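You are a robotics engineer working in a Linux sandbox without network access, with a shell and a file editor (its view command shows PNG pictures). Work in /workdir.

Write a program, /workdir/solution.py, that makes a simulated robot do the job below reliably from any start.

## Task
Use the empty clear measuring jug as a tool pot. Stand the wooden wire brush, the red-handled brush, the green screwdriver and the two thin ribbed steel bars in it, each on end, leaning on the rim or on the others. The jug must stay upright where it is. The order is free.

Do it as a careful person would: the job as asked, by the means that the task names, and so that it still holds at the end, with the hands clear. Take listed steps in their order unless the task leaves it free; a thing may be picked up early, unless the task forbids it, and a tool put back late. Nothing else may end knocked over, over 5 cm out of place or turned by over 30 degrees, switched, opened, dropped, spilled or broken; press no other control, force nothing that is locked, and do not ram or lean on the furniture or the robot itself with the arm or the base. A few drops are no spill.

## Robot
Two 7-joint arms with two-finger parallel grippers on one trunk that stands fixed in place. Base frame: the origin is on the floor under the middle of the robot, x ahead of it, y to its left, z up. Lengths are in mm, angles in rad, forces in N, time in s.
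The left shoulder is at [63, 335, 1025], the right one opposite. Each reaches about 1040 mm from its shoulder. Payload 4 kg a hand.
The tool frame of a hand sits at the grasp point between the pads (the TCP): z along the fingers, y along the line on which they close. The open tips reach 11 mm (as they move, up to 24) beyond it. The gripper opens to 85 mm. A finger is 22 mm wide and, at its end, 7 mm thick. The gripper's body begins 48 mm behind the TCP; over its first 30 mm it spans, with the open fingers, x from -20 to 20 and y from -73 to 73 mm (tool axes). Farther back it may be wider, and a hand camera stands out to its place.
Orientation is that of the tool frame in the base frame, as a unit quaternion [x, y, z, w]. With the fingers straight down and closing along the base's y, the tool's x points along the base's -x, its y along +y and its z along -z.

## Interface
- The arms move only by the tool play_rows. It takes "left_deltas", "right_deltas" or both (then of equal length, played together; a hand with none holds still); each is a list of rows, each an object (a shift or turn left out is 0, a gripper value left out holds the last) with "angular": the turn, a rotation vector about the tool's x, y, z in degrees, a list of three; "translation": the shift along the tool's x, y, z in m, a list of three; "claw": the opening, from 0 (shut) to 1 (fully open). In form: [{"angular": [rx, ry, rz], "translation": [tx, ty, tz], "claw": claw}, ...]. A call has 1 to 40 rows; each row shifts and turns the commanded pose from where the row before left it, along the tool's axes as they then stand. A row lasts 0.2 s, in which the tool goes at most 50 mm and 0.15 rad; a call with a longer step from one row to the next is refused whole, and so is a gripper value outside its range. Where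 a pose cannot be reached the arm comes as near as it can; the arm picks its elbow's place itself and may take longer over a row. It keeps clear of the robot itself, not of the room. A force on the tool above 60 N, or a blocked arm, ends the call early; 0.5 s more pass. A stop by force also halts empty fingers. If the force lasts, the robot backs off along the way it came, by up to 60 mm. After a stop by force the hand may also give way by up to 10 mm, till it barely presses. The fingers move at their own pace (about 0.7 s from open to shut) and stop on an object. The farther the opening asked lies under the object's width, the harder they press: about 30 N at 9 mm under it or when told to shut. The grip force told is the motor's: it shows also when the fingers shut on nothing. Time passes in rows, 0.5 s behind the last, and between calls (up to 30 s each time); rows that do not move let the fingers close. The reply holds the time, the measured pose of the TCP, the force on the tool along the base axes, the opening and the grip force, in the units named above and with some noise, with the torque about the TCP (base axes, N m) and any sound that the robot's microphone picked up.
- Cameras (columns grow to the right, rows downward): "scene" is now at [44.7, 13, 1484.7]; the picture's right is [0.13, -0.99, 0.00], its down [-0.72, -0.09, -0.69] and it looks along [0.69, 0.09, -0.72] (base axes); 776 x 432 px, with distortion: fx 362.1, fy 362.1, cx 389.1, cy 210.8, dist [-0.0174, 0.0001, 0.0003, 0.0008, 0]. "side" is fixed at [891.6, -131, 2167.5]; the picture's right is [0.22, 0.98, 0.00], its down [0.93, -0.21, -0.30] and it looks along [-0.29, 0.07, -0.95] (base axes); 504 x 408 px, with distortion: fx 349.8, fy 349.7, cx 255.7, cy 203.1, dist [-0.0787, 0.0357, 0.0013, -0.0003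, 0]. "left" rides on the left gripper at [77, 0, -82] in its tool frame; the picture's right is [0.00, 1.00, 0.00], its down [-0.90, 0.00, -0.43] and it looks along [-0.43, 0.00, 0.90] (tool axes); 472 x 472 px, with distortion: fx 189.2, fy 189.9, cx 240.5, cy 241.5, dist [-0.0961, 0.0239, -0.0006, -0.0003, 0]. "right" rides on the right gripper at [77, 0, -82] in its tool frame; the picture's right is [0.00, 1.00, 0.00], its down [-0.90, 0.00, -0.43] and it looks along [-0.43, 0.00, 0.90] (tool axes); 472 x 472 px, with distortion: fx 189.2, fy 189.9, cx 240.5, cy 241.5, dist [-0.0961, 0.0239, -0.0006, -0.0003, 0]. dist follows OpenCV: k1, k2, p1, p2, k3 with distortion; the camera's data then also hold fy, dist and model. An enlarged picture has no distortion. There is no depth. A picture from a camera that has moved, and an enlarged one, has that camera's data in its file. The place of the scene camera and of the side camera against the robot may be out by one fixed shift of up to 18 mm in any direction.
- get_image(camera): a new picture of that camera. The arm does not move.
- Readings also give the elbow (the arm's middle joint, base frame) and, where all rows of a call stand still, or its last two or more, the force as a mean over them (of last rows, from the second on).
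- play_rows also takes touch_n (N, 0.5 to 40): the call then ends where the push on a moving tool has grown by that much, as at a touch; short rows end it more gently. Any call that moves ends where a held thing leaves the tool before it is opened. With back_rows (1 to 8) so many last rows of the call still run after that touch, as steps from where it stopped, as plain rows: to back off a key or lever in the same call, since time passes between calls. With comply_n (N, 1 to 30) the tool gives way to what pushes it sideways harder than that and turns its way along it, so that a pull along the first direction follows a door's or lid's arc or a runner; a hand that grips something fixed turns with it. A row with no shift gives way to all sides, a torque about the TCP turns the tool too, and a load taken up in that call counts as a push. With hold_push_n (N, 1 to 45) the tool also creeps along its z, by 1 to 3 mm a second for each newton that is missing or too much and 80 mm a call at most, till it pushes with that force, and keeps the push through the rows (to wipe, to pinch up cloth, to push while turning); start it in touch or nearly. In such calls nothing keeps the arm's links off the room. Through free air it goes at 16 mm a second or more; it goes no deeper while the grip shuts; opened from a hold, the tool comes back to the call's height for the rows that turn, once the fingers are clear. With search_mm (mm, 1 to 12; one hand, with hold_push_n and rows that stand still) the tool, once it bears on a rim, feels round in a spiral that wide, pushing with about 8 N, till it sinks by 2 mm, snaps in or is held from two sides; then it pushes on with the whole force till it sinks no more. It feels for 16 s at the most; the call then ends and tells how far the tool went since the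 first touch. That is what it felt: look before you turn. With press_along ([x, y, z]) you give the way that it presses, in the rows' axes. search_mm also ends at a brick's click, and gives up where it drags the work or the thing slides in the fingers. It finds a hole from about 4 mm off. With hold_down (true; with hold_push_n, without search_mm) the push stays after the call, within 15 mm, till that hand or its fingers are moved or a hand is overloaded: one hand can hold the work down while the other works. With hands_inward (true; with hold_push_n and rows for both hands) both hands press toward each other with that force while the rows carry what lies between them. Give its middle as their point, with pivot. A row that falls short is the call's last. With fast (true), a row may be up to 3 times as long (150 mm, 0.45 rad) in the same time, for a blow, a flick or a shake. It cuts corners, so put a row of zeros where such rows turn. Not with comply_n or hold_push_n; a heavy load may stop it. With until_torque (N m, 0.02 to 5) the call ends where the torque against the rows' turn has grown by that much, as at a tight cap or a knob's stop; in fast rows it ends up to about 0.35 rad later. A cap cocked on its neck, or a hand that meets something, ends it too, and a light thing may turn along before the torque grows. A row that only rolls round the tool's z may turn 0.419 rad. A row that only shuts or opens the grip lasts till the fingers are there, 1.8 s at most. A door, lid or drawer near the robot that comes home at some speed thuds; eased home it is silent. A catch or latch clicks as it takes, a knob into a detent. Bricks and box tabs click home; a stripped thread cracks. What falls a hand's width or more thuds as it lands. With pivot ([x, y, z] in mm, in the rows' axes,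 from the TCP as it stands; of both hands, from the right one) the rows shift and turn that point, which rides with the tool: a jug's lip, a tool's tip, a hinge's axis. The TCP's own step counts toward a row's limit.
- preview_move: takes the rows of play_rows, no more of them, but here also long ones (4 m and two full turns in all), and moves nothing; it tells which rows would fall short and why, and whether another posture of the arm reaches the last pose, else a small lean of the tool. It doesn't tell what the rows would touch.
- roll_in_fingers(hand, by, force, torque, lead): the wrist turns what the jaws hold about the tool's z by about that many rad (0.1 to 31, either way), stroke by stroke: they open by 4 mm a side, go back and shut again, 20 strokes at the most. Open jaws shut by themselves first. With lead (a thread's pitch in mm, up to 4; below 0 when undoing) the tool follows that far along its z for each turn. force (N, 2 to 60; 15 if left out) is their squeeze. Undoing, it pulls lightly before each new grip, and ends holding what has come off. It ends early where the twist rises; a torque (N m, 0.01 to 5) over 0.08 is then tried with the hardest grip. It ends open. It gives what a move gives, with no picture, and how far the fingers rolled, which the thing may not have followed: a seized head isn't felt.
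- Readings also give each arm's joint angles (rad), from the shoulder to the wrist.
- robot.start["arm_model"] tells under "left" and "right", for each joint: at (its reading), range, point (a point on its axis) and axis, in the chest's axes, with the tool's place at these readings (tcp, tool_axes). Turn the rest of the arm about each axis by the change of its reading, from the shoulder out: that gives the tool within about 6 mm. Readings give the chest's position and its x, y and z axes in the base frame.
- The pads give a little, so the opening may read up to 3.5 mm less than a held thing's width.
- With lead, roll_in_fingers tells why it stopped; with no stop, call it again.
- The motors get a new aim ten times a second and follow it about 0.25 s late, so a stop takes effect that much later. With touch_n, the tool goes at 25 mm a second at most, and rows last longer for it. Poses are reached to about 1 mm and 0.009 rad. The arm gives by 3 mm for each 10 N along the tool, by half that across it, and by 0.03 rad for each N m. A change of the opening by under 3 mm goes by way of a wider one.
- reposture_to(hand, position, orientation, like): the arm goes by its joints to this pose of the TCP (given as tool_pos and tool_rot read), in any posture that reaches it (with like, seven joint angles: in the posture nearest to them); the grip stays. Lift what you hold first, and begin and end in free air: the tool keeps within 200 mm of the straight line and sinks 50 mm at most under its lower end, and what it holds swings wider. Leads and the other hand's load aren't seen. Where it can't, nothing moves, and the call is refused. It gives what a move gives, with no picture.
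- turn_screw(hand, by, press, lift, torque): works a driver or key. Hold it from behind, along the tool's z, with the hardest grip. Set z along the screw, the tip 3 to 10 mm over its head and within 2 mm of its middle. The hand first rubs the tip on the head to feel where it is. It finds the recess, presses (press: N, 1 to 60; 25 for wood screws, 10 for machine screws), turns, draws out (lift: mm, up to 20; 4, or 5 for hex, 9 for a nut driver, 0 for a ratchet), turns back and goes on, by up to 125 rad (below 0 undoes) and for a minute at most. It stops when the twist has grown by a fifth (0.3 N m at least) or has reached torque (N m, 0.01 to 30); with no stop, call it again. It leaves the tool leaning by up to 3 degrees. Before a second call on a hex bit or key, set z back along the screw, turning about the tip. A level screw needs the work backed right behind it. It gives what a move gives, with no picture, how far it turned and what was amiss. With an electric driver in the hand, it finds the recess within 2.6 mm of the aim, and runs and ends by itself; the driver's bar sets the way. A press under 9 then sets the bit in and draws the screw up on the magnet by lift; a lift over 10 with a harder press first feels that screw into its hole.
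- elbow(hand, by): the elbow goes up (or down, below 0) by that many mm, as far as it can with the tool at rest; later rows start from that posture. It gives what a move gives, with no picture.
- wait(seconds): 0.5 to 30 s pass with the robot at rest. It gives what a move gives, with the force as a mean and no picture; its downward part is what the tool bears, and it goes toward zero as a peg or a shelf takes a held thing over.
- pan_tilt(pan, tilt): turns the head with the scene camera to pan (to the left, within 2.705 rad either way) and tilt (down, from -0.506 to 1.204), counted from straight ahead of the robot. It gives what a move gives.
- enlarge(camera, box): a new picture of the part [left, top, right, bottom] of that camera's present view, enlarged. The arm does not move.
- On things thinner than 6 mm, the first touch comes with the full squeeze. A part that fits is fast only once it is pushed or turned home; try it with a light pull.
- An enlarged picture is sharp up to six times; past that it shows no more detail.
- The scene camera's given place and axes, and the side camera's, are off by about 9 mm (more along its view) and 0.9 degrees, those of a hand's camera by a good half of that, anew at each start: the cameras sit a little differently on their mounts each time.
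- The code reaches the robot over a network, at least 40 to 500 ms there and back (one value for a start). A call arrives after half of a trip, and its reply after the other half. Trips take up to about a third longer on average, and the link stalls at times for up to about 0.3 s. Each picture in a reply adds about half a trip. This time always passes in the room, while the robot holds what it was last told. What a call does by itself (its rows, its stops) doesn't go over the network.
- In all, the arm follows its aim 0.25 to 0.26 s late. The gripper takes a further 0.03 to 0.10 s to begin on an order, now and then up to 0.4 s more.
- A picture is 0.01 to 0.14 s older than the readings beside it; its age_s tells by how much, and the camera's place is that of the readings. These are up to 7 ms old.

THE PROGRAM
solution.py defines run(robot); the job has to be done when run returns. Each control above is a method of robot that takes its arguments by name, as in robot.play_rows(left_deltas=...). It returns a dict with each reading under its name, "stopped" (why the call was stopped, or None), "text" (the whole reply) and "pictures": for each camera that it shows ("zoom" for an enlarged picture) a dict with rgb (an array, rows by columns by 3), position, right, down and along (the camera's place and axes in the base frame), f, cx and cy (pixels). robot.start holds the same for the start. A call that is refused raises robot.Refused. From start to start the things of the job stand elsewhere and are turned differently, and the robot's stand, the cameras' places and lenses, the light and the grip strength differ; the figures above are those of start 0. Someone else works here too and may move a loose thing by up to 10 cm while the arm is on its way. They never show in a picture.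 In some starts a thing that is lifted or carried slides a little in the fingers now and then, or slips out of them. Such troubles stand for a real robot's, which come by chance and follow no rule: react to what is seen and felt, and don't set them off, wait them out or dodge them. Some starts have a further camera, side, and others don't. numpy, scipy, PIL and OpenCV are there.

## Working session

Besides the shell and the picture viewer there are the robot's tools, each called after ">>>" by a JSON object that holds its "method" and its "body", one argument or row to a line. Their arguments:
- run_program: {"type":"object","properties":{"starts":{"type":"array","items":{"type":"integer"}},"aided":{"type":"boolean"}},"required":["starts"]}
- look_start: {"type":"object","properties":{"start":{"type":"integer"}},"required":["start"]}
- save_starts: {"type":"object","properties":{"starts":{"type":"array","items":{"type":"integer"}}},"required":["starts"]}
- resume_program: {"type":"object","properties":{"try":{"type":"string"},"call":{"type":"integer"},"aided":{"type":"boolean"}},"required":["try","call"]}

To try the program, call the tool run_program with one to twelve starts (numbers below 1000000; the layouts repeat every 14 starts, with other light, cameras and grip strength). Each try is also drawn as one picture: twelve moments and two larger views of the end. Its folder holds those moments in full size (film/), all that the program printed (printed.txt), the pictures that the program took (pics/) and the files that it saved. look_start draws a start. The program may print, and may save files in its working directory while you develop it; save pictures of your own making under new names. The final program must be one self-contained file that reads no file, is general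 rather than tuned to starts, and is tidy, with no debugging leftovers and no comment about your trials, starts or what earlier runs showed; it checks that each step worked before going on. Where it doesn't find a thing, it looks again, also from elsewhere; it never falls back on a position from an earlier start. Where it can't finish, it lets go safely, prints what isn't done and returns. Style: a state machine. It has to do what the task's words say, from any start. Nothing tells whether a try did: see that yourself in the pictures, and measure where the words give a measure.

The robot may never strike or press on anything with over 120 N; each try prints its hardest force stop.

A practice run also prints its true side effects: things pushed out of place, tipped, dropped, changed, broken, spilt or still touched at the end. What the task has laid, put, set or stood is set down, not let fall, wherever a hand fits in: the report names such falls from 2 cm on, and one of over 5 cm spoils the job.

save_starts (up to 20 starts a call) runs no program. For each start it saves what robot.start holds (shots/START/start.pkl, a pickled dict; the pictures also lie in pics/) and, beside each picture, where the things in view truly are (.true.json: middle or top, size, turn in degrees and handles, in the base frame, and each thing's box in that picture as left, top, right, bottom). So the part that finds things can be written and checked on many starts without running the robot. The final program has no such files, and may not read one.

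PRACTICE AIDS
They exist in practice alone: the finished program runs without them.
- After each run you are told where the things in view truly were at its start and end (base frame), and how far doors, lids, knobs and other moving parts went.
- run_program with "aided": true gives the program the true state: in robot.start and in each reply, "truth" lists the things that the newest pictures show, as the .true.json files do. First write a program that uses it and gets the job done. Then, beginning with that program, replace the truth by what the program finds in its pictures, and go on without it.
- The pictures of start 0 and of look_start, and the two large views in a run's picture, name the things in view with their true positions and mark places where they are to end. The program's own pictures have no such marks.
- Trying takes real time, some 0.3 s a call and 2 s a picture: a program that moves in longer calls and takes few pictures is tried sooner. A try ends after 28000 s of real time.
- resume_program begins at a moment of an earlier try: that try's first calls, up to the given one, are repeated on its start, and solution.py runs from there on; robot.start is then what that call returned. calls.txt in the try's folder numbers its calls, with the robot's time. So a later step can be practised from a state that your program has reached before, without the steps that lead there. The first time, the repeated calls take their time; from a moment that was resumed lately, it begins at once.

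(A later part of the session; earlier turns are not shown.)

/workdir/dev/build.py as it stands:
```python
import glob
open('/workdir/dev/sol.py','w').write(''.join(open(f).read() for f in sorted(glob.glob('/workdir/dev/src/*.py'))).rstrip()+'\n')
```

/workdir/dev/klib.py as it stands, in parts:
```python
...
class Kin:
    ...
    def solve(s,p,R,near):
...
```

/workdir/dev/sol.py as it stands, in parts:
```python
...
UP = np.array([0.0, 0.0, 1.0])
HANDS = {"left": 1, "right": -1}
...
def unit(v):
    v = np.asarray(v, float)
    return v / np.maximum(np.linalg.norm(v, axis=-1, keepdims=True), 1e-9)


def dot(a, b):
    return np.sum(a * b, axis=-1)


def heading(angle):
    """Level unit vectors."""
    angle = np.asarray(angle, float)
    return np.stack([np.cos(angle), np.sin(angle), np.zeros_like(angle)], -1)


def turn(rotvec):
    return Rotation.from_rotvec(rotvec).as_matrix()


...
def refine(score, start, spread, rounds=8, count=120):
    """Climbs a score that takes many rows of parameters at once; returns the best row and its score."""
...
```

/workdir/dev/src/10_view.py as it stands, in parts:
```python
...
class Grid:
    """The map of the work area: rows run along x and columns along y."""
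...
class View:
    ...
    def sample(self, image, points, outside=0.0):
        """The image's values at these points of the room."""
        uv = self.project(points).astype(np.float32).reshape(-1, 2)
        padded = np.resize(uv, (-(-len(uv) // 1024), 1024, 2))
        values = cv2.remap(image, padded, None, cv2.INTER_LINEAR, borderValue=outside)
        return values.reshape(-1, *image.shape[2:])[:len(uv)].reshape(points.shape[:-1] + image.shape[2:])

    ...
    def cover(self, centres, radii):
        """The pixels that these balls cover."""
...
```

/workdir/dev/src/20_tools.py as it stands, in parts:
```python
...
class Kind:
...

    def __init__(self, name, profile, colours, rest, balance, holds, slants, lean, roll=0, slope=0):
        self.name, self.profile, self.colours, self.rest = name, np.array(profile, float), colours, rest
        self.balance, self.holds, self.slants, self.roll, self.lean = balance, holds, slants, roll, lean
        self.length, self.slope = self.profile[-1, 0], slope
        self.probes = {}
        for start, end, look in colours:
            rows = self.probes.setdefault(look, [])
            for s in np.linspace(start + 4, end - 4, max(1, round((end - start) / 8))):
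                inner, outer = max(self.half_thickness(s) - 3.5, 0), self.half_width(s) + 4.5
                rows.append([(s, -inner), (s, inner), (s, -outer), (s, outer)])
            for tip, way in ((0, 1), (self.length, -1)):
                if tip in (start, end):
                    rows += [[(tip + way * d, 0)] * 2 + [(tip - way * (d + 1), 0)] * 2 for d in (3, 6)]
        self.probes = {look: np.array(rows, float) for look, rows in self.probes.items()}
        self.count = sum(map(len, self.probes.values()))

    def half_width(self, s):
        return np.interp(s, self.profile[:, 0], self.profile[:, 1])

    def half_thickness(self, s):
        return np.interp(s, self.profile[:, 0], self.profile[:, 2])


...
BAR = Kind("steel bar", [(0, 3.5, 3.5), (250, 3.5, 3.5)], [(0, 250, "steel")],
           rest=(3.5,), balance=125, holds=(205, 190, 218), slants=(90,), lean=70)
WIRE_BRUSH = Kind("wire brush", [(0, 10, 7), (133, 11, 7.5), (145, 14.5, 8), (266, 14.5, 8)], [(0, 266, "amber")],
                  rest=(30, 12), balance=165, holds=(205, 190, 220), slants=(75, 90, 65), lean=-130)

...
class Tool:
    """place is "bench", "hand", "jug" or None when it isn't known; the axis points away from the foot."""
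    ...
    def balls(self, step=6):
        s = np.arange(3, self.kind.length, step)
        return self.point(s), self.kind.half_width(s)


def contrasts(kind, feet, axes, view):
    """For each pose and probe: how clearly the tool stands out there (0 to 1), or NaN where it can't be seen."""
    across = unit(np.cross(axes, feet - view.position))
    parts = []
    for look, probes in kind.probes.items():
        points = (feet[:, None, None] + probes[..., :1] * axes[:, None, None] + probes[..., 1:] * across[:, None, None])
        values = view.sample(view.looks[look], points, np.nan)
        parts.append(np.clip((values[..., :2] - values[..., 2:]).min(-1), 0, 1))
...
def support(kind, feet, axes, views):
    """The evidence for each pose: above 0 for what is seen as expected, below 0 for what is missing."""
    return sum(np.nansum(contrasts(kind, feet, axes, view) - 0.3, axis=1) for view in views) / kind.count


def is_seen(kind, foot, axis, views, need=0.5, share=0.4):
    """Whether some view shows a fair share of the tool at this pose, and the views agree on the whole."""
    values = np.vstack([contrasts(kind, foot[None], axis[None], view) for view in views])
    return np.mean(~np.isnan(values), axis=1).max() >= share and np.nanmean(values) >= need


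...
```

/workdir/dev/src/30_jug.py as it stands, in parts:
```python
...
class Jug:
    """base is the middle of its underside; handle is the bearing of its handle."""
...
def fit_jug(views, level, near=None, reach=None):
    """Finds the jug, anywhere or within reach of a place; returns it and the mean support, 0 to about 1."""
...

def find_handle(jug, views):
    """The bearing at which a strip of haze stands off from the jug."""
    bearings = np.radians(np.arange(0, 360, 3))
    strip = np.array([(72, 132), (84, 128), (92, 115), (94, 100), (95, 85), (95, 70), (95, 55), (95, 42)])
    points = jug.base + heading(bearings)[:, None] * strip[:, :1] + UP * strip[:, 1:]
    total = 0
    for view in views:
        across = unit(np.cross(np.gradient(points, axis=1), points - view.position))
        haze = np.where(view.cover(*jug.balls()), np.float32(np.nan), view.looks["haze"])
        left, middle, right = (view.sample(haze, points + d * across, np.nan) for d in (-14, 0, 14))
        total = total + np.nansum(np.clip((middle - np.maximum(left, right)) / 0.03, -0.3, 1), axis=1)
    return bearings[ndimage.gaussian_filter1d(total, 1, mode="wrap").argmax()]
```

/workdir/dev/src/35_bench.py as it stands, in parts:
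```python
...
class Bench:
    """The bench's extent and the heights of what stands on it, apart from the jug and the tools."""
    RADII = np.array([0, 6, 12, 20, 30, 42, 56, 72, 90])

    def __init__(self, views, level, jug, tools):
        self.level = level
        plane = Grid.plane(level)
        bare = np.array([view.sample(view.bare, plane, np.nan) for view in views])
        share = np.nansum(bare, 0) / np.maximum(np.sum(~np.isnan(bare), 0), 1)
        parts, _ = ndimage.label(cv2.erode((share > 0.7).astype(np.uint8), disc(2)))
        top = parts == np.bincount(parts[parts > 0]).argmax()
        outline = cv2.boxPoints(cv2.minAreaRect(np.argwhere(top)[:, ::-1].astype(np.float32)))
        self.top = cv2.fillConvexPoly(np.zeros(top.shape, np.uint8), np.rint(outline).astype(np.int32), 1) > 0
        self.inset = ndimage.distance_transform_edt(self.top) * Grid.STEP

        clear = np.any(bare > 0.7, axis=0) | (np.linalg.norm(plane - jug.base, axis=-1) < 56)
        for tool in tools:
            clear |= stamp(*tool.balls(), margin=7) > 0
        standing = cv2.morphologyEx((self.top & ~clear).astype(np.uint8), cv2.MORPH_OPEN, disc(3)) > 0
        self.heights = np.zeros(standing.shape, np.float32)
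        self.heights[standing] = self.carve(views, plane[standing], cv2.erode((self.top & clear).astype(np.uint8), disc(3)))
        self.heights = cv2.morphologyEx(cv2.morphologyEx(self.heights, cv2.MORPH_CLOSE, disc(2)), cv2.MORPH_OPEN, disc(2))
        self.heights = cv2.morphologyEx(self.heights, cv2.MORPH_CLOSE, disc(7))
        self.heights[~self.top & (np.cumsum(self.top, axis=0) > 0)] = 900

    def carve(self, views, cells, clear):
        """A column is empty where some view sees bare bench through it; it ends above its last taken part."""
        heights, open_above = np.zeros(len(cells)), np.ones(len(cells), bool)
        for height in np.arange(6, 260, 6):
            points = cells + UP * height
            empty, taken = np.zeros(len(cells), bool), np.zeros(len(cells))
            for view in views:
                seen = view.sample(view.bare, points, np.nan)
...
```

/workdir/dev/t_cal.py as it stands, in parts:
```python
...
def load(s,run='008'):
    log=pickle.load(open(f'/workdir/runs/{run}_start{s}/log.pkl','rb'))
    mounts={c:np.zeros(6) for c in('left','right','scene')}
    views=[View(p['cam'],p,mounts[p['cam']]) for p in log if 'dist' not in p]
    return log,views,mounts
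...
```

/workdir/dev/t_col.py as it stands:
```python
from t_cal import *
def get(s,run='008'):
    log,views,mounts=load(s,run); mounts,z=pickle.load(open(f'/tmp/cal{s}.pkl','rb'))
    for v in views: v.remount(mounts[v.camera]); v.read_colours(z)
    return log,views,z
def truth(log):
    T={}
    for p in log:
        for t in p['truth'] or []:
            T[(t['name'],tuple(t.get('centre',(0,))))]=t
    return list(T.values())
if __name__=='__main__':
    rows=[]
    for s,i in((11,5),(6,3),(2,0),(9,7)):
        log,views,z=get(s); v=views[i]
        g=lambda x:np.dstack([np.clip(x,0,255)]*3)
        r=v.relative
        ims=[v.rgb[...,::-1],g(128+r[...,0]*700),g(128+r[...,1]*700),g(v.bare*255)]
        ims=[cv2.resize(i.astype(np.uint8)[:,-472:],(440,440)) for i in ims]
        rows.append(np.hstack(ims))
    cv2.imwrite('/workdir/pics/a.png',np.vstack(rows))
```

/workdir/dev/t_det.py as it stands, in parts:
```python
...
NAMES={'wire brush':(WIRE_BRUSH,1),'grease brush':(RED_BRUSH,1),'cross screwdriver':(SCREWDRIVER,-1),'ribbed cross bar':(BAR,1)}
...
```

View /workdir/pics/a.png

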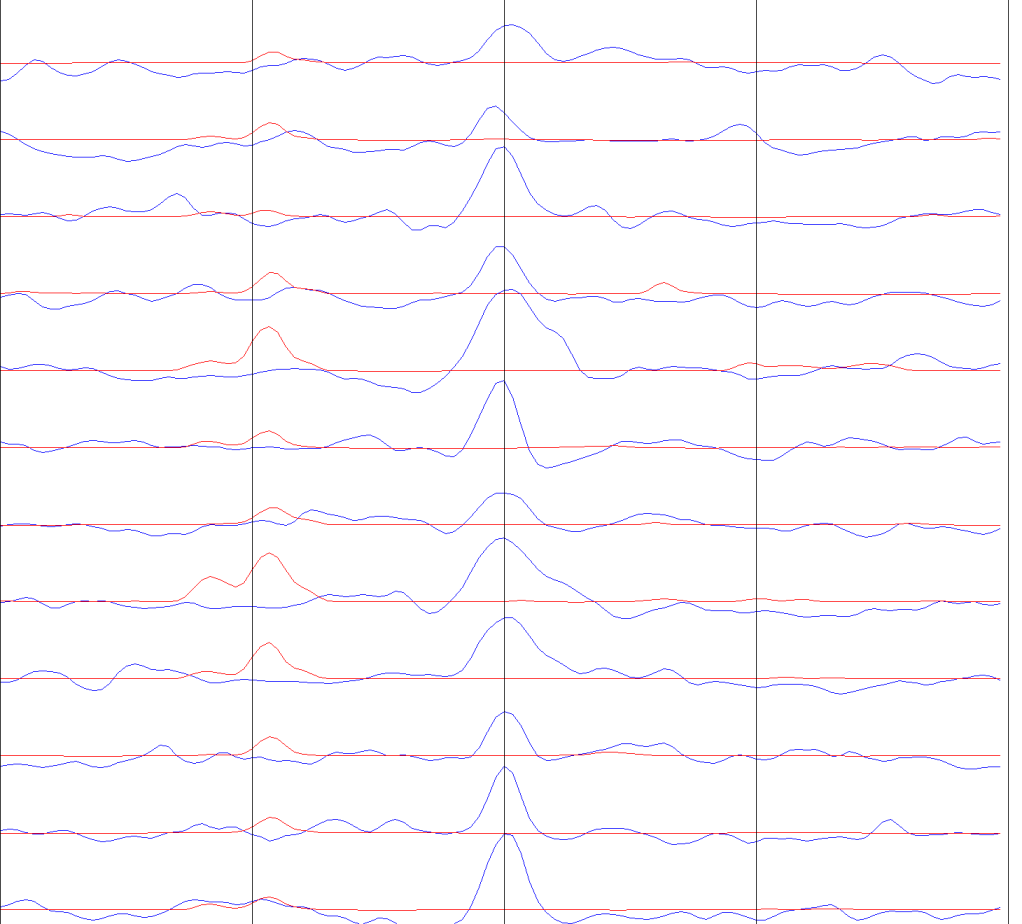

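```bash
cd /workdir/dev; python - <<'E'
s=open('src/30_jug.py').read()
s=s[:s.index('def find_handle')]+'''def find_handle(jug, views):
    """The handle's bearing: a strip of haze stands off there, and the red scale lies 84 degrees before it."""
    bearings = np.radians(np.arange(0, 360, 3))
    strip = np.array([(72, 132), (84, 128), (92, 115), (94, 100), (95, 85), (95, 70), (95, 55), (95, 42)])
    points = jug.base + heading(bearings)[:, None] * strip[:, :1] + UP * strip[:, 1:]
    outward, heights = heading(bearings - np.radians(84))[:, None], np.arange(25, 135, 1.5)[:, None]
    scale = jug.base + outward * jug.radius(heights) + UP * heights
    total = 0
    for view in views:
        across = unit(np.cross(np.gradient(points, axis=1), points - view.position))
        haze = np.where(view.cover(*jug.balls()), np.float32(np.nan), view.looks["haze"])
        left, middle, right = (view.sample(haze, points + d * across, np.nan) for d in (-14, 0, 14))
        total = total + np.nansum(np.clip((middle - np.fmax(left, right)) / 0.03, -0.3, 1), axis=1)
        facing = np.abs(dot(unit(scale - view.position), outward))
        total = total + np.nansum(facing * view.sample(view.looks["print"], scale), axis=1)
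    return bearings[ndimage.gaussian_filter1d(total, 1, mode="wrap").argmax()]


def fit_standing(tool, jug, views):
    """Looks for the tool standing in the jug, first where it is thought to be; returns its pose or None."""
    kind, rise = tool.kind, jug.HEIGHT - jug.FLOOR

    def poses(rows):
        feet = jug.base + np.column_stack([rows[:, :2], jug.FLOOR + np.abs(rows[:, 4])])
        return feet, unit(np.column_stack([rows[:, 2:4] - rows[:, :2], np.full(len(rows), rise)]))

    def score(rows):
        outside = np.maximum(np.hypot(*rows[:, :2].T) - 47, 0) + np.maximum(np.hypot(*rows[:, 2:4].T) - 56, 0)
        return support(kind, *poses(rows), views) - 0.05 * outside - 0.006 * np.abs(rows[:, 4])

    def pose_if_seen(row):
        feet, axes = poses(refine(score, row, [7, 7, 5, 5, 3], rounds=10)[0][None])
        return (feet[0], axes[0]) if is_seen(kind, feet[0], axes[0], views, need=0.45) else None

    if tool.place == "jug":
        foot = (tool.foot - jug.base)[:2]
        pose = pose_if_seen([*foot, *(foot + tool.axis[:2] / tool.axis[2] * rise), 0])
        if pose:
            return pose
    rows = np.random.default_rng(2).uniform(-1, 1, (12000, 5)) * [46, 46, 55, 55, 0]
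    return pose_if_seen(rows[score(rows).argmax()])

'''
open('src/30_jug.py','w').write(s)

s=open('src/35_bench.py').read()
s=s.replace("    RADII = np.array([0, 6, 12, 20, 30, 42, 56, 72, 90])\n","    CELL = np.array([4.0, 4.0, 8.0])\n")
s=s.replace('''(np.cumsum(self.top, axis=0) > 0)] = 900
''','''(np.cumsum(self.top, axis=0) > 0)] = 900
        depth = self.heights[::2, ::2, None] - np.arange(0, 400, self.CELL[2], dtype=np.float32)
        self.field = np.where(depth > 0, -np.minimum(depth, 60), ndimage.distance_transform_edt(depth <= 0, self.CELL) - 2)

    def clearance(self, points):
        """Signed distance to what stands on the bench and to the wall behind it."""
        cells = (points - np.append(Grid.LOW, self.level)) / self.CELL
        return ndimage.map_coordinates(self.field, np.moveaxis(cells, -1, 0), order=1, mode="nearest")
''')
open('src/35_bench.py','w').write(s)

s=open('src/20_tools.py').read()
s=s.replace('''        return self.point(s), self.kind.half_width(s)
''','''        return self.point(s), self.kind.half_width(s)

    def clearance(self, points):
        """Distance to the tool, whichever way it has rolled."""
        s = np.clip((points - self.foot) @ self.axis, 0, self.kind.length)
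        radius = self.kind.half_width(s)
        if self.place == "jug" and self.kind.bristles:
            radius = np.where(s > self.kind.bristles, 32, radius)
        return np.linalg.norm(points - self.point(s), axis=-1) - radius
''')
s=s.replace("slants, lean, roll=0, slope=0):","slants, lean, roll=0, slope=0, bristles=None):").replace("self.length, self.slope = self.profile[-1, 0], slope","self.length, self.slope, self.bristles = self.profile[-1, 0], slope, bristles")
s=s.replace("rest=(30, 12),","rest=(30, 12), bristles=146,").replace("roll=25","roll=16")
open('src/20_tools.py','w').write(s)
E
cat > src/40_arm.py <<'E'

# ---------------------------------------------------------------- the arms

def tip_reach(opening):
    """How far the fingertips stand beyond the TCP; they swing forward as they shut."""
    return np.sqrt(57.15 ** 2 - (opening / 2 - 5) ** 2) - 32.85


def hand_balls(opening):
    """The hand in its own axes as rows of (x, y, z, radius); the first 12 are the fingers' ends."""
    pad, tip = opening / 2, tip_reach(opening)
    link = np.array([4, pad + 16, tip - 47, 14])
    knuckle = np.array([4, 48 + opening / 12, -65 - opening / 4, 15])
    fingers = [(6.5, pad + 3.5, tip - 4.5, 4.5), (5, pad + 5.5, tip - 16, 6.5), (5, pad + 6, tip - 30, 7),
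               link, (link + knuckle) / 2, knuckle]
    rows = [np.multiply(ball, (x, y, 1, 1)) for ball in fingers for x in (-1, 1) for y in (-1, 1)]
    rows += [(0, y, z, 21) for y in (-22, 0, 22) for z in (-68, -92)]
    rows += [(0, 0, z, 39) for z in (-125, -160, -195, -230, -265)] + [(0, 0, -309, 50)]
    rows += [(-43, y, z, 13) for y in (-7, 7) for z in (-92, -109)]
    rows += [(80, 0, -98, 19), (55, 0, -112, 15)] + [(58, y, -151, 23) for y in (-28, 0, 28)]
    return np.array(rows, float)


def place_points(points, p, R):
    """Points given in a hand's axes, for any number of poses of that hand."""
    return p[..., None, :] + points @ np.swapaxes(R, -1, -2)


def hand_frame(bearing, pitch):
    """A hand that points this way (degrees), with its camera on top."""
    z = heading(np.radians(bearing)) * np.cos(np.radians(pitch)) - UP * np.sin(np.radians(pitch))
    y = heading(np.radians(bearing - 90))
    return np.column_stack([np.cross(y, z), y, z])


class Arm:
    """One arm's kinematics, for many postures at once."""

    def __init__(self, model, chest):
        self.home, (self.low, self.high) = np.array(model["at"]), np.array(model["range"]).T
        self.points, self.axes = np.array(model["point"]) + chest, unit(model["axis"])
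        self.tcp = np.array(model["tcp"]) + chest
        self.frame = Rotation.from_matrix(np.array(model["tool_axes"]).T).as_matrix()

    def forward(self, q):
        """The TCP's place and axes, and a point on each joint's axis with its direction."""
        R, t, points, axes = np.eye(3)[None], np.zeros((len(q), 3)), [], []
        for i in range(7):
            points.append(R @ self.points[i] + t)
            axes.append(R @ self.axes[i] + 0 * t)
            R = R @ turn(np.outer(q[:, i] - self.home[i], self.axes[i]))
            t = points[-1] - R @ self.points[i]
        return R @ self.tcp + t, R @ self.frame, np.stack(points, 1), np.stack(axes, 1)

    def inverse(self, p, R, q, steps):
        """From the postures q toward the pose, elbow kept upright; also tells which of them got there."""
        for step in range(steps):
            place, frame, points, axes = self.forward(q)
            error = np.hstack([(p - place) / 400, Rotation.from_matrix(R @ frame.transpose(0, 2, 1)).as_rotvec()])
            J = np.concatenate([np.cross(axes, place[:, None] - points) / 400, axes], 2)
            pull = -0.3 * q * (np.arange(7) == 2) * (step < steps - 5)
            rest = error - np.einsum("nji,nj->ni", J, pull)
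            move = pull + (J @ np.linalg.solve(J.transpose(0, 2, 1) @ J + 1e-3 * np.eye(6), rest[..., None]))[..., 0]
            move /= np.maximum(1, 2 * np.abs(move).max(1, keepdims=True))
            q = np.clip(q + move, self.low + 0.1, self.high - 0.1)
        return q, np.linalg.norm(error, axis=1) < 0.004

    def within_reach(self, p, R):
        return np.linalg.norm(p - 309 * R[..., 2] - self.points[1], axis=-1) < 728

    def postures(self, poses, now):
        """Postures at the first pose from which the arm can follow the others smoothly, the nearest first."""
        if not all(self.within_reach(*pose) for pose in poses):
            return []
        way = poses[0][0] - 309 * poses[0][1][:, 2] - self.points[1]
        swing = np.arctan2(way[1], way[0]) * self.axes[0, 2]
        seeds = [(swing, 0.5, 0, 1.5, *wrist) for wrist in itertools.product((-2, -0.7, 0.7, 2), (-1, 1), (-2, 0, 2))]
        first, good = self.inverse(*poses[0], np.array([now, *seeds]), 30)
        q = first
        for pose in poses[1:]:
            after, reached = self.inverse(*pose, q, 10)
            good &= reached & (np.abs(after - q).max(1) < 0.9) & (np.minimum(abs(q[:, 5]), abs(after[:, 5])) > 0.3)
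            q = after
        found = []
        for q in sorted(first[good & (np.abs(first[:, 2]) < 0.9)],
                        key=lambda q: np.linalg.norm(q - now) + 3 * abs(q[2]) + max(abs(q[4]) - 2, 0)):
            if all(np.abs(q - other).max() > 1 for other in found):
                found.append(q)
        return found

    def balls(self, q, hand):
        """The arm with the given balls of its hand (and load), for each posture: centres and radii."""
        p, R, joints, _ = self.forward(q)
        shares = np.array([0, 0.2, 0.4, 0.6, 0.8])[:, None]
        links = [joints[:, 3:4] + shares * (joints[:, end:end + 1] - joints[:, 3:4]) for end in (5, 1)]
        return np.concatenate([place_points(hand[:, :3], p, R), *links], 1), np.append(hand[:, 3], [50] * 10)


@dataclass
class Hold:
    """A tool in a hand: its foot and axis in the hand's axes, and the fingers' opening on it."""
    tool: Tool
    foot: np.ndarray
    axis: np.ndarray
    opening: float

    def balls(self):
        kind = self.tool.kind
        s = np.append(np.arange(4, kind.length - 6, 9), kind.length - 4)
        thick, spare = kind.half_thickness(s), kind.half_width(s) - kind.half_thickness(s)
        middle = self.foot + np.outer(s, self.axis)
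        rows = [np.column_stack([middle + np.outer(spare * side, (0, 1, 0)), thick])[(spare > 0) | (side > 0)]
                for side in (-1, 1)]
        if kind.bristles:
            tufts = middle[s > kind.bristles + 8] + 20 * unit(np.cross(self.axis, (0, 1, 0)))
            rows.append(np.column_stack([tufts, np.full(len(tufts), 13)]))
        return np.vstack(rows)

E
cat > src/50_plan.py <<'E'

# ---------------------------------------------------------------- planning

HOVER = 70
ENTRY = Jug.HEIGHT + 25


@dataclass
class Room:
    """What a moving hand has to keep clear of. Until the bench is mapped, all of it counts as cluttered."""
    level: float
    bench: Bench
    jug: Jug
    tools: list
    other_arm: tuple

    def clearance(self, points, solid_jug=True):
        """Signed distance to everything but the bench's top."""
        gaps = [points[..., 0] + np.maximum(np.abs(points[..., 1]) - 150, 0) - 200]
        gaps.append(self.bench.clearance(points) if self.bench else points[..., 2] - self.level - 255)
        if self.jug:
            gaps.append(self.jug.clearance(points, solid_jug))
        gaps += [tool.clearance(points) for tool in self.tools]
        for a, b, radius in self.other_arm:
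            share = np.clip((points - a) @ (b - a) / np.sum((b - a) ** 2), 0, 1)
            gaps.append(np.linalg.norm(points - a - share[..., None] * (b - a), axis=-1) - radius)
        return np.minimum.reduce(gaps)

    def gaps(self, centres, radii, solid_jug=True):
        return np.minimum(self.clearance(centres, solid_jug), centres[..., 2] - self.level) - radii


def plan_route(arm, room, start, goals, balls, load=None):
    """Postures that lead clear of everything to one of the goals, or None.

    load is a point in the hand's axes that is best kept low and over the bench.
    """
    along = np.linspace(0, 4, 33)[1:-1]
    blend = np.maximum(1 - np.abs(along[:, None] - np.arange(5)), 0)

    def knots(rows):
        return np.hstack([np.tile(start, (len(rows), 1)), rows, np.tile(goal, (len(rows), 1))]).reshape(-1, 5, 7)

    def gaps(q):
        centres, radii = arm.balls(q, balls)
        return room.gaps(centres[:, :-5], radii[:-5])

    def costs(rows):
        path = knots(rows)
        q = (blend @ path).reshape(-1, 7)
        parts = [np.linalg.norm(np.maximum(35 - gaps(q), 0), axis=1), np.diff(path, axis=1) * [40, 40, 60, 40, 25, 25, 20],
                 300 * np.maximum(np.maximum(arm.low + 0.12 - path, path - arm.high + 0.12), 0)]
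        if load is not None:
            point = place_points(load[None], *arm.forward(q)[:2])[:, 0]
            front = Grid.LOW[0] + Grid.STEP * np.flatnonzero(room.bench.top.any(1))[0]
            parts += [0.15 * np.maximum(front + 110 - point[:, 0], 0), 0.015 * (point[:, 2] - room.level)]
        return np.hstack([part.reshape(len(rows), -1) for part in parts])

    def slopes(row):
        values = costs(np.vstack([row, row + 0.01 * np.eye(len(row))]))
        return (values[1:] - values[0]).T / 0.01

    best = None
    for lift, goal in itertools.product((0.1, 0.45), goals):
        guess = np.linspace(start, goal, 5)[1:-1] - lift * (np.arange(7) == 1)
        fit = least_squares(lambda row: costs(row[None])[0], guess.ravel(), slopes, max_nfev=14, ftol=0.01, x_scale=0.3)
        path = np.clip(knots(fit.x[None])[0], arm.low + 0.02, arm.high - 0.02)
        least = gaps(np.linspace(path[:-1], path[1:], 20, axis=1).reshape(-1, 7)).min(1)
        wanted = min(20, least[0] - 2, least[-1] - 2)
        if best is None or least.min() - wanted > best[0]:
            best = least.min() - wanted, least.min(), path[1:]
        if best[0] >= 0:
            break
    return best[2] if best and (best[0] >= 0 or best[1] > 5) else None


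@dataclass
class Grasp:
    """s: where along the tool; slant, roll: the hand's angles to it in degrees; flip: -1 puts the camera at the foot."""
    s: float
    slant: float
    roll: float
    flip: int
    spare: float

    def width(self, tool):
        return 2 * tool.kind.half_width(self.s)

    def opening(self, tool):
        return min(self.width(tool) + self.spare, 84)

    def pose(self, tool, level):
        """The hand's place and axes, and how far its shut fingertips then reach past the tool's axis."""
        down = turn(tool.axis * np.radians(self.roll)) @ unit(tool.axis * tool.axis[2] - UP)
        sin, cos = np.sin(np.radians(self.slant)), np.cos(np.radians(self.slant))
        x, z = self.flip * (sin * tool.axis + cos * down), sin * down - cos * tool.axis
        R = np.column_stack([x, np.cross(z, x), z])
        p = tool.point(self.s) - z * tip_reach(self.width(tool))
        lowest = min(lowest_tip(p, R, opening) for opening in (self.width(tool), self.opening(tool)))
        depth = min((lowest - level - 1) / -z[2], 18)
        return p + z * depth, R, depth

    def hold(self, tool, p, R):
        return Hold(tool, R.T @ (tool.foot - p), R.T @ tool.axis, self.width(tool))

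    def clearance(self, tool, p, R, room):
        """The least gap between the open hand and anything but this tool and the bench under the fingers."""
        balls = hand_balls(self.opening(tool))
        centres = place_points(balls[:, :3], p, R)
        return min((room.clearance(centres) - balls[:, 3]).min(), (centres[:, 2] - balls[:, 3] - room.level)[12:].min())


def lowest_tip(p, R, opening):
    return p[2] + R[2, 2] * tip_reach(opening) - 11 * abs(R[2, 0]) - (opening / 2 + 7) * abs(R[2, 1])


def standing_grasps(kind):
    """Grasps from which the tool can be stood up, each with a cost."""
    rolls = [0, kind.roll / 2, -kind.roll / 2, kind.roll, -kind.roll] if kind.roll else [0]
    return [(i + 1.5 * j + abs(roll) / 5 + (30 - spare) / 6, Grasp(s, slant, roll, 1, spare))
            for i, s in enumerate(kind.holds) for j, slant in enumerate(kind.slants)
            for roll in rolls for spare in (30, 18)]


def carrying_grasps(kind):
    """Grasps near the balance point, good enough to lay the tool elsewhere, each with a cost."""
    slants = (90, 80, 100) if kind is BAR else (90, 78, 102, 66, 114, 54, 126, 45, 135)
    rolls = (0, 10, -10, 18, -18, 26, -26) if kind.roll else (0, 7, -7)
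    return [(abs(off) / 12 + abs(slant - 90) / 12 + abs(roll) / 5 + (30 - spare) / 6,
             Grasp(kind.balance + off, slant, roll, flip, spare))
            for off in (0, 22, -22, 45, -45, 65, -65) for slant in slants for roll in rolls
            for flip in (1, -1) for spare in (30, 18) if kind.balance + off < kind.length - 20]


def usable_grasps(tool, grasps, arm, room, now):
    """Yields (cost, grasp, postures over it) for the grasps that are clear and within reach, the best first."""
    ranked = []
    for cost, grasp in grasps:
        p, R, depth = grasp.pose(tool, room.level)
        if depth >= min(tool.kind.half_thickness(grasp.s) / 3, 4) and arm.within_reach(p + UP * HOVER, R):
            gap = grasp.clearance(tool, p, R, room)
            if gap > 3:
                ranked.append((cost + max(16 - gap, 0) / 3, grasp, p, R))
    for cost, grasp, p, R in sorted(ranked, key=lambda row: row[0])[:25]:
        postures = arm.postures([(p + UP * HOVER, R), (p, R)], now)
        if postures:
            yield cost, grasp, postures


def release_opening(hold):
    return min(hold.opening + 14, 85)


def plan_stand(hold, side, arm, room, now, like=None):
    """The hand's pose that stands the tool on the jug's floor, all but leaning on the rim; None if there is none.

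    The tool gets there straight down from above the rim, and the open hand leaves backward.
    like is a hand orientation to stay close to. Returns (place, axes, postures above the rim, cost).
    """
    jug, kind, rng, count = room.jug, hold.tool.kind, np.random.default_rng(3), 4000
    tool, hand = hold.balls(), hand_balls(release_opening(hold))
    bearing, facing = rng.uniform(-np.pi, np.pi, count), np.radians(rng.uniform(-20, 95, count)) * -side
    offset, skew = rng.uniform(-34, 24, count), rng.uniform(-0.3, 0.3, count)
    outward = heading(bearing)
    feet = (jug.base + UP * (jug.FLOOR + 1) + outward * offset[:, None]
            + np.cross(UP, outward) * (skew * (45 - offset))[:, None])
    ahead = unit(UP - hold.axis * hold.axis[2])
    in_hand = np.array([hold.axis, ahead, np.cross(hold.axis, ahead)])
    at_rim = np.full(count, 40.0)
    for _ in range(4):
        axes = unit(jug.base + UP * jug.HEIGHT + outward * at_rim[:, None] - feet)
        ahead = unit(heading(facing) - axes * dot(axes, heading(facing))[:, None])
        R = np.stack([axes, ahead, np.cross(axes, ahead)], -1) @ in_hand
        p = feet - R @ hold.foot
        wall = jug.clearance(place_points(tool[:, :3], p, R), False) - tool[:, 3]
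        at_rim += wall.min(1) - 3
    lean = np.degrees(np.arccos(axes[:, 2]))
    cost = (0.06 * np.abs(lean - 16) + 0.5 * np.maximum(12 - lean, 0) + 4 * np.abs(skew) + 2 * np.abs(facing * -side - 0.95)
            + 3 * (1 - np.cos(bearing - np.radians(kind.lean))))
    if like is not None:
        cost += 4 * Rotation.from_matrix(R @ like.T).magnitude()
    lowest = np.argsort((tool[:, :3] - hold.foot) @ hold.axis)[:len(tool) // 4]
    keep = np.flatnonzero((np.abs(wall.min(1) - 3) < 1.5) & (wall[:, lowest].min(1) > 6) & (lean > 8)
                          & arm.within_reach(p + UP * ENTRY, R))
    for lifts, backs, best in (([0], [], 500), ([0, 15, 35, 60, 90, 125, 170], [20, 45, 70], 20)):
        moves = [p[keep] + UP * lift for lift in lifts] + [p[keep] - R[keep, :, 2] * back for back in backs]
        hand_gap = np.min([room.gaps(place_points(hand[:, :3], at, R[keep]), hand[:, 3]).min(1) for at in moves], 0)
        tool_gap = np.full(len(keep), 99.0)
        for other, at in itertools.product(room.tools, moves[:len(lifts)]):
            if other.place == "jug":
                gap = other.clearance(place_points(tool[:, :3], at, R[keep])) - tool[:, 3]
                tool_gap = np.minimum(tool_gap, gap.min(1))
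        total = cost[keep] + np.maximum(20 - hand_gap, 0) ** 2 / 25 + np.maximum(14 - tool_gap, 0) ** 2 / 20
        order = [i for i in np.argsort(total) if hand_gap[i] > 2 and tool_gap[i] > -4][:best]
        keep, total = keep[order], total[order]
        if not len(keep):
            return None
    for i, value in zip(keep, total):
        postures = arm.postures([(p[i] + UP * lift, R[i]) for lift in (ENTRY, ENTRY / 2, 0)]
                                + [(p[i] - 70 * R[i, :, 2], R[i])], now)
        if postures:
            return p[i], R[i], postures, value
    return None


def plan_laying(hold, arm, room, now, regrasp):
    """The hand's pose that lays the tool on a free patch of bench where regrasp(tool) finds a good grasp.

    Returns (place, axes, postures over it), or None.
    """
    kind, rng, count = hold.tool.kind, np.random.default_rng(4), 1500
    here, frame = (part[0] for part in arm.forward(now[None])[:2])
    middle = here + frame @ (hold.foot + hold.axis * kind.length / 2)
    axes = unit(heading(rng.uniform(-np.pi, np.pi, count)) + UP * kind.slope)
    middles = np.column_stack([middle[:2] + rng.uniform(-350, 350, (count, 2)), np.full(count, room.level + kind.rest[0])])
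    s = np.linspace(-0.5, 0.5, 14)[:, None] * kind.length
    points = middles[:, None] + axes[:, None] * s
    free = np.minimum(room.clearance(points).min(1) - 45, Grid.at(room.bench.inset, points).min(1) - 35)
    cost = np.linalg.norm(middles - middle, axis=1) / 100 + np.arccos(np.clip(axes @ frame @ hold.axis, -1, 1))
    down = unit(UP - hold.axis * hold.axis[2])
    in_hand, hand, options = np.array([hold.axis, down, np.cross(hold.axis, down)]), hand_balls(hold.opening + 20), []
    for i in [i for i in np.argsort(cost - np.minimum(free, 40) / 25) if free[i] > 0][:150]:
        down = unit(axes[i] * axes[i, 2] - UP)
        R = np.column_stack([axes[i], down, np.cross(axes[i], down)]) @ in_hand
        laid = Tool(kind, "bench", middles[i] - axes[i] * kind.length / 2, axes[i])
        p = laid.foot - R @ hold.foot
        if room.gaps(place_points(hand[12:, :3], p, R), hand[12:, 3]).min() > 10:
            postures = arm.postures([(p + UP * HOVER, R), (p, R)], now)
            if postures:
                options.append((regrasp(laid) + len(options) / 4, p, R, postures))
                if options[-1][0] < 2 + len(options) / 4 or len(options) > 24:
                    break
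    return min(options, key=lambda option: option[0])[1:] if options else None

E
python build.py; cat > t_plan.py <<'E'
from t_det import *
import os
def world(s):
    f=f'/tmp/world{s}.pkl'
    if os.path.exists(f): 
        z,jug,b,T=pickle.load(open(f,'rb'))
    else:
        log,views,z=get(s); T=truth(log); jug,val=fit_jug(views,z); jug.handle=find_handle(jug,views); b=None
    tools=[]
    for name in('cross screwdriver','grease brush','ribbed cross bar','wire brush'):
      for t in T:
        if t['name']==name:
            kind,sg=NAMES[name]; a=unit(heading(np.radians(t['yaw']))*sg+UP*kind.slope)
            tool=Tool(kind,'bench',np.array([*t['centre'][:2],z+kind.rest[0]])-a*kind.length/2,a)
            if all(np.linalg.norm(o.foot-tool.foot)>5 for o in tools): tools.append(tool)
    if b is None:
        b=Bench(views,z,jug,tools); b.field=b.field.astype(np.float32); pickle.dump((z,jug,b,T),open(f,'wb'))
    st=pickle.load(open(f'/workdir/shots/{s}/start.pkl','rb'))
    arms={h:Arm(st['arm_model'][h],np.array(st['chest position'])) for h in HANDS}
    return z,jug,b,tools,arms
if __name__=='__main__':
  for s in range(12):
    z,jug,b,tools,arms=world(s); out=f'{s} h{np.degrees(jug.handle):.0f}:'; t0=time.time()
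    now=np.array([0,.4,0,1.4,0,1.,0])
    for tool in tools:
        room=Room(z,b,jug,[t for t in tools if t is not tool],())
        h='left' if tool.point(100)[1]>0 else 'right'
        opts=[]
        for t in ([tool,Tool(BAR,'bench',tool.point(250),-tool.axis)] if tool.kind is BAR else [tool]):
            g=next(usable_grasps(t,standing_grasps(t.kind),arms[h],room,now),None)
            if g: opts.append((g[0],g[1],t))
        if opts:
            c,g,t=min(opts,key=lambda o:o[0]); out+=f'\n   {tool.kind.name[:5]} {h[0]} c{c:.1f} s{g.s} a{g.slant} r{g.roll} o{g.spare}'
        else:
            g=next(usable_grasps(tool,carrying_grasps(tool.kind),arms[h],room,now),None)
            out+=f'\n   {tool.kind.name[:5]} {h[0]} SHIFT '+(f's{g[1].s} a{g[1].slant} r{g[1].roll}' if g else 'NONE'); t=tool; g=standing_grasps(t.kind)[0][1]
        p,R,d=g.pose(t,z); hold=g.hold(t,p,R)
        r=plan_stand(hold,HANDS[h],arms[h],room,now)
        if r is None: out+=' NO STAND'; continue
        p,R,_,c=r; tool.place='jug'; tool.foot=p+R@hold.foot; tool.axis=R@hold.axis
        hb=hand_balls(release_opening(hold)); hg=room.gaps(place_points(hb[:,:3],p,R),hb[:,3]).min()
        tb=hold.balls(); tg=min([(o.clearance(place_points(tb[:,:3],p,R))-tb[:,3]).min() for o in room.tools if o.place=='jug']+[99])
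        out+=f' d{d:.0f} | c{c:.1f} lean{np.degrees(np.arccos(tool.axis[2])):.0f}@{np.degrees(np.arctan2(tool.axis[1],tool.axis[0])):.0f} az{np.degrees(np.arctan2(R[1,2],R[0,2])):.0f} pit{-np.degrees(np.arcsin(R[2,2])):.0f} hg{hg:.0f} tg{tg:.0f}'
    print(out,'%.0fs'%(time.time()-t0))
E
python t_plan.py
```

```text
0 h3:
   green l SHIFT s135 a114 r0 d13 | c1.9 lean11@12 az-61 pit19 hg16 tg99
   red-h l c0.0 s180 a78 r0 o30 d5 | c3.7 lean13@-104 az-51 pit20 hg17 tg11
   steel r c0.0 s205 a90 r0 o30 d2 | c3.4 lean11@80 az-1 pit2 hg31 tg12
   steel r c0.0 s205 a90 r0 o30 d2 | c8.1 lean12@116 az15 pit-2 hg30 tg4
   wire  r c0.0 s205 a75 r0 o30 d18 | c30.6 lean19@167 az29 pit1 hg4 tg-4 1s
1 h138:
   green l c0.0 s174 a75 r0 o30 d13 | c1.9 lean11@12 az-61 pit19 hg16 tg99
   red-h l c0.7 s180 a78 r0 o30 d5 | c3.7 lean13@-104 az-51 pit20 hg17 tg11
   steel r c0.0 s205 a90 r0 o30 d2 | c9.4 lean12@-23 az89 pit-4 hg21 tg9
   steel r c0.0 s205 a90 r0 o30 d2 | c16.2 lean12@54 az-17 pit4 hg20 tg9
   wire  r c0.0 s205 a75 r0 o30 NO STAND 1s
2 h168:
   green l SHIFT s135 a90 r0 d13 | c1.9 lean11@12 az-61 pit19 hg16 tg99
   red-h l c1.5 s180 a90 r0 o30 d8 | c4.0 lean14@-59 az19 pit3 hg18 tg11
   steel r c0.0 s205 a90 r0 o30 d2 | c2.4 lean12@85 az25 pit6 hg19 tg12
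   steel r c0.0 s205 a90 r0 o30 d2 | c6.6 lean11@122 az49 pit3 hg30 tg5
   wire  r c4.4 s190 a90 r0 o30 d18 | c21.5 lean8@-160 az-18 pit-6 hg17 tg-2 1s
3 h36:
   green l c6.2 s174 a90 r16 o30 d7 | c1.7 lean12@29 az-44 pit4 hg16 tg99
   red-h l c0.0 s180 a78 r0 o30 d5 | c3.5 lean16@-57 az7 pit20 hg17 tg12
   steel r c2.9 s218 a90 r0 o30 d2 | c3.3 lean12@85 az26 pit6 hg30 tg10
   steel r SHIFT s125 a90 r0 d2 | c9.3 lean13@144 az52 pit-1 hg36 tg3
   wire  r c0.0 s205 a75 r0 o30 NO STAND 1s
4 h261:
   green l c0.0 s174 a75 r0 o30 d13 | c1.9 lean11@12 az-61 pit19 hg16 tg99
   red-h l SHIFT s125 a90 r0 d5 | c3.7 lean13@-104 az-51 pit20 hg17 tg11
   steel r c0.0 s205 a90 r0 o30 d2 | c3.4 lean11@80 az-1 pit2 hg31 tg12
   steel l c2.0 s218 a90 r0 o30 d2 | c7.1 lean11@129 az-68 pit-11 hg26 tg5
   wire  r c0.0 s205 a75 r0 o30 d18 | c30.6 lean19@167 az29 pit1 hg4 tg-4 1s
5 h123:
   green l SHIFT s135 a114 r0 d13 | c1.9 lean11@12 az-61 pit19 hg16 tg99
   red-h l c0.0 s180 a78 r0 o30 d5 | c3.7 lean13@-104 az-51 pit20 hg17 tg11
   steel r c4.9 s190 a90 r0 o30 d2 | c3.4 lean11@80 az-1 pit2 hg26 tg12
   steel r c3.1 s218 a90 r0 o30 d2 | c9.4 lean13@128 az22 pit-3 hg30 tg3
   wire  r c2.5 s190 a90 r0 o30 NO STAND 1s
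6 h357:
   green l c0.0 s174 a75 r0 o30 d13 | c1.9 lean11@12 az-61 pit19 hg16 tg99
   red-h l SHIFT s125 a90 r0 d5 | c3.7 lean13@-104 az-51 pit20 hg17 tg11
   steel r c0.0 s205 a90 r0 o30 d2 | c3.4 lean11@80 az-1 pit2 hg31 tg12
   steel r SHIFT s147 a90 r0 d2 | c8.1 lean12@116 az15 pit-2 hg30 tg4
   wire  r c0.0 s205 a75 r0 o30 d18 | c30.6 lean19@167 az29 pit1 hg4 tg-4 1s
7 h93:
   green l c6.0 s174 a75 r16 o30 d6 | c1.4 lean14@-47 az-57 pit29 hg18 tg99
   red-h l c0.0 s180 a78 r0 o30 d5 | c5.1 lean17@-2 az-70 pit19 hg16 tg11
   steel r SHIFT s125 a90 r0 d2 | c6.5 lean12@-126 az58 pit-12 hg45 tg16
   steel r SHIFT s125 a90 r0 d2 | c9.2 lean11@170 az44 pit-7 hg21 tg8
   wire  r c0.0 s205 a75 r0 o30 d18 | c14.8 lean12@-123 az34 pit4 hg12 tg-0 1s
8 h81:
   green l c1.6 s174 a75 r-8.0 o30 d9 | c1.7 lean14@-44 az-44 pit29 hg17 tg99
   red-h l c0.0 s180 a78 r0 o30 d5 | c5.1 lean17@-2 az-70 pit19 hg16 tg11
   steel r SHIFT NONE d2 | c6.5 lean12@-126 az58 pit-12 hg47 tg16
   steel r c0.0 s205 a90 r0 o30 d2 | c8.5 lean29@112 az41 pit10 hg22 tg4
   wire  r SHIFT s165 a90 r0 d18 | c17.8 lean11@165 az14 pit6 hg20 tg-1 1s
9 h0:
   green l c0.0 s174 a75 r0 o30 d13 | c1.9 lean11@12 az-61 pit19 hg16 tg99
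   red-h l SHIFT s125 a90 r0 d5 | c3.7 lean13@-104 az-51 pit20 hg17 tg11
   steel r c0.0 s205 a90 r0 o30 d2 | c3.4 lean11@80 az-1 pit2 hg31 tg12
   steel r SHIFT NONE d2 | c8.1 lean12@116 az15 pit-2 hg30 tg4
   wire  r SHIFT s165 a114 r0 d18 | c30.6 lean19@167 az29 pit1 hg4 tg-4 1s
10 h345:
   green l c0.0 s174 a75 r0 o30 d13 | c1.9 lean11@12 az-61 pit19 hg16 tg99
   red-h l SHIFT s125 a114 r0 d5 | c3.9 lean14@-59 az22 pit15 hg18 tg11
   steel r c4.7 s190 a90 r0 o30 d2 | c5.4 lean13@136 az54 pit2 hg21 tg7
   steel r SHIFT s125 a90 r0 d2 | c11.4 lean11@154 az72 pit2 hg18 tg2
   wire  r c3.0 s205 a65 r0 o30 d18 | c20.7 lean22@-148 az68 pit7 hg13 tg-4 2s
11 h147:
   green l SHIFT s135 a114 r0 d13 | c1.9 lean11@12 az-61 pit19 hg16 tg99
   red-h l c0.0 s180 a78 r0 o30 d5 | c3.7 lean13@-104 az-51 pit20 hg17 tg11
   steel r SHIFT s103 a90 r0 d2 | c4.2 lean12@80 az4 pit3 hg16 tg10
   steel l c2.9 s205 a90 r0 o30 d2 | c7.1 lean11@129 az-68 pit-11 hg23 tg5
   wire  r c0.0 s205 a75 r0 o30 d18 | c30.6 lean19@167 az29 pit1 hg4 tg-4 1s
```

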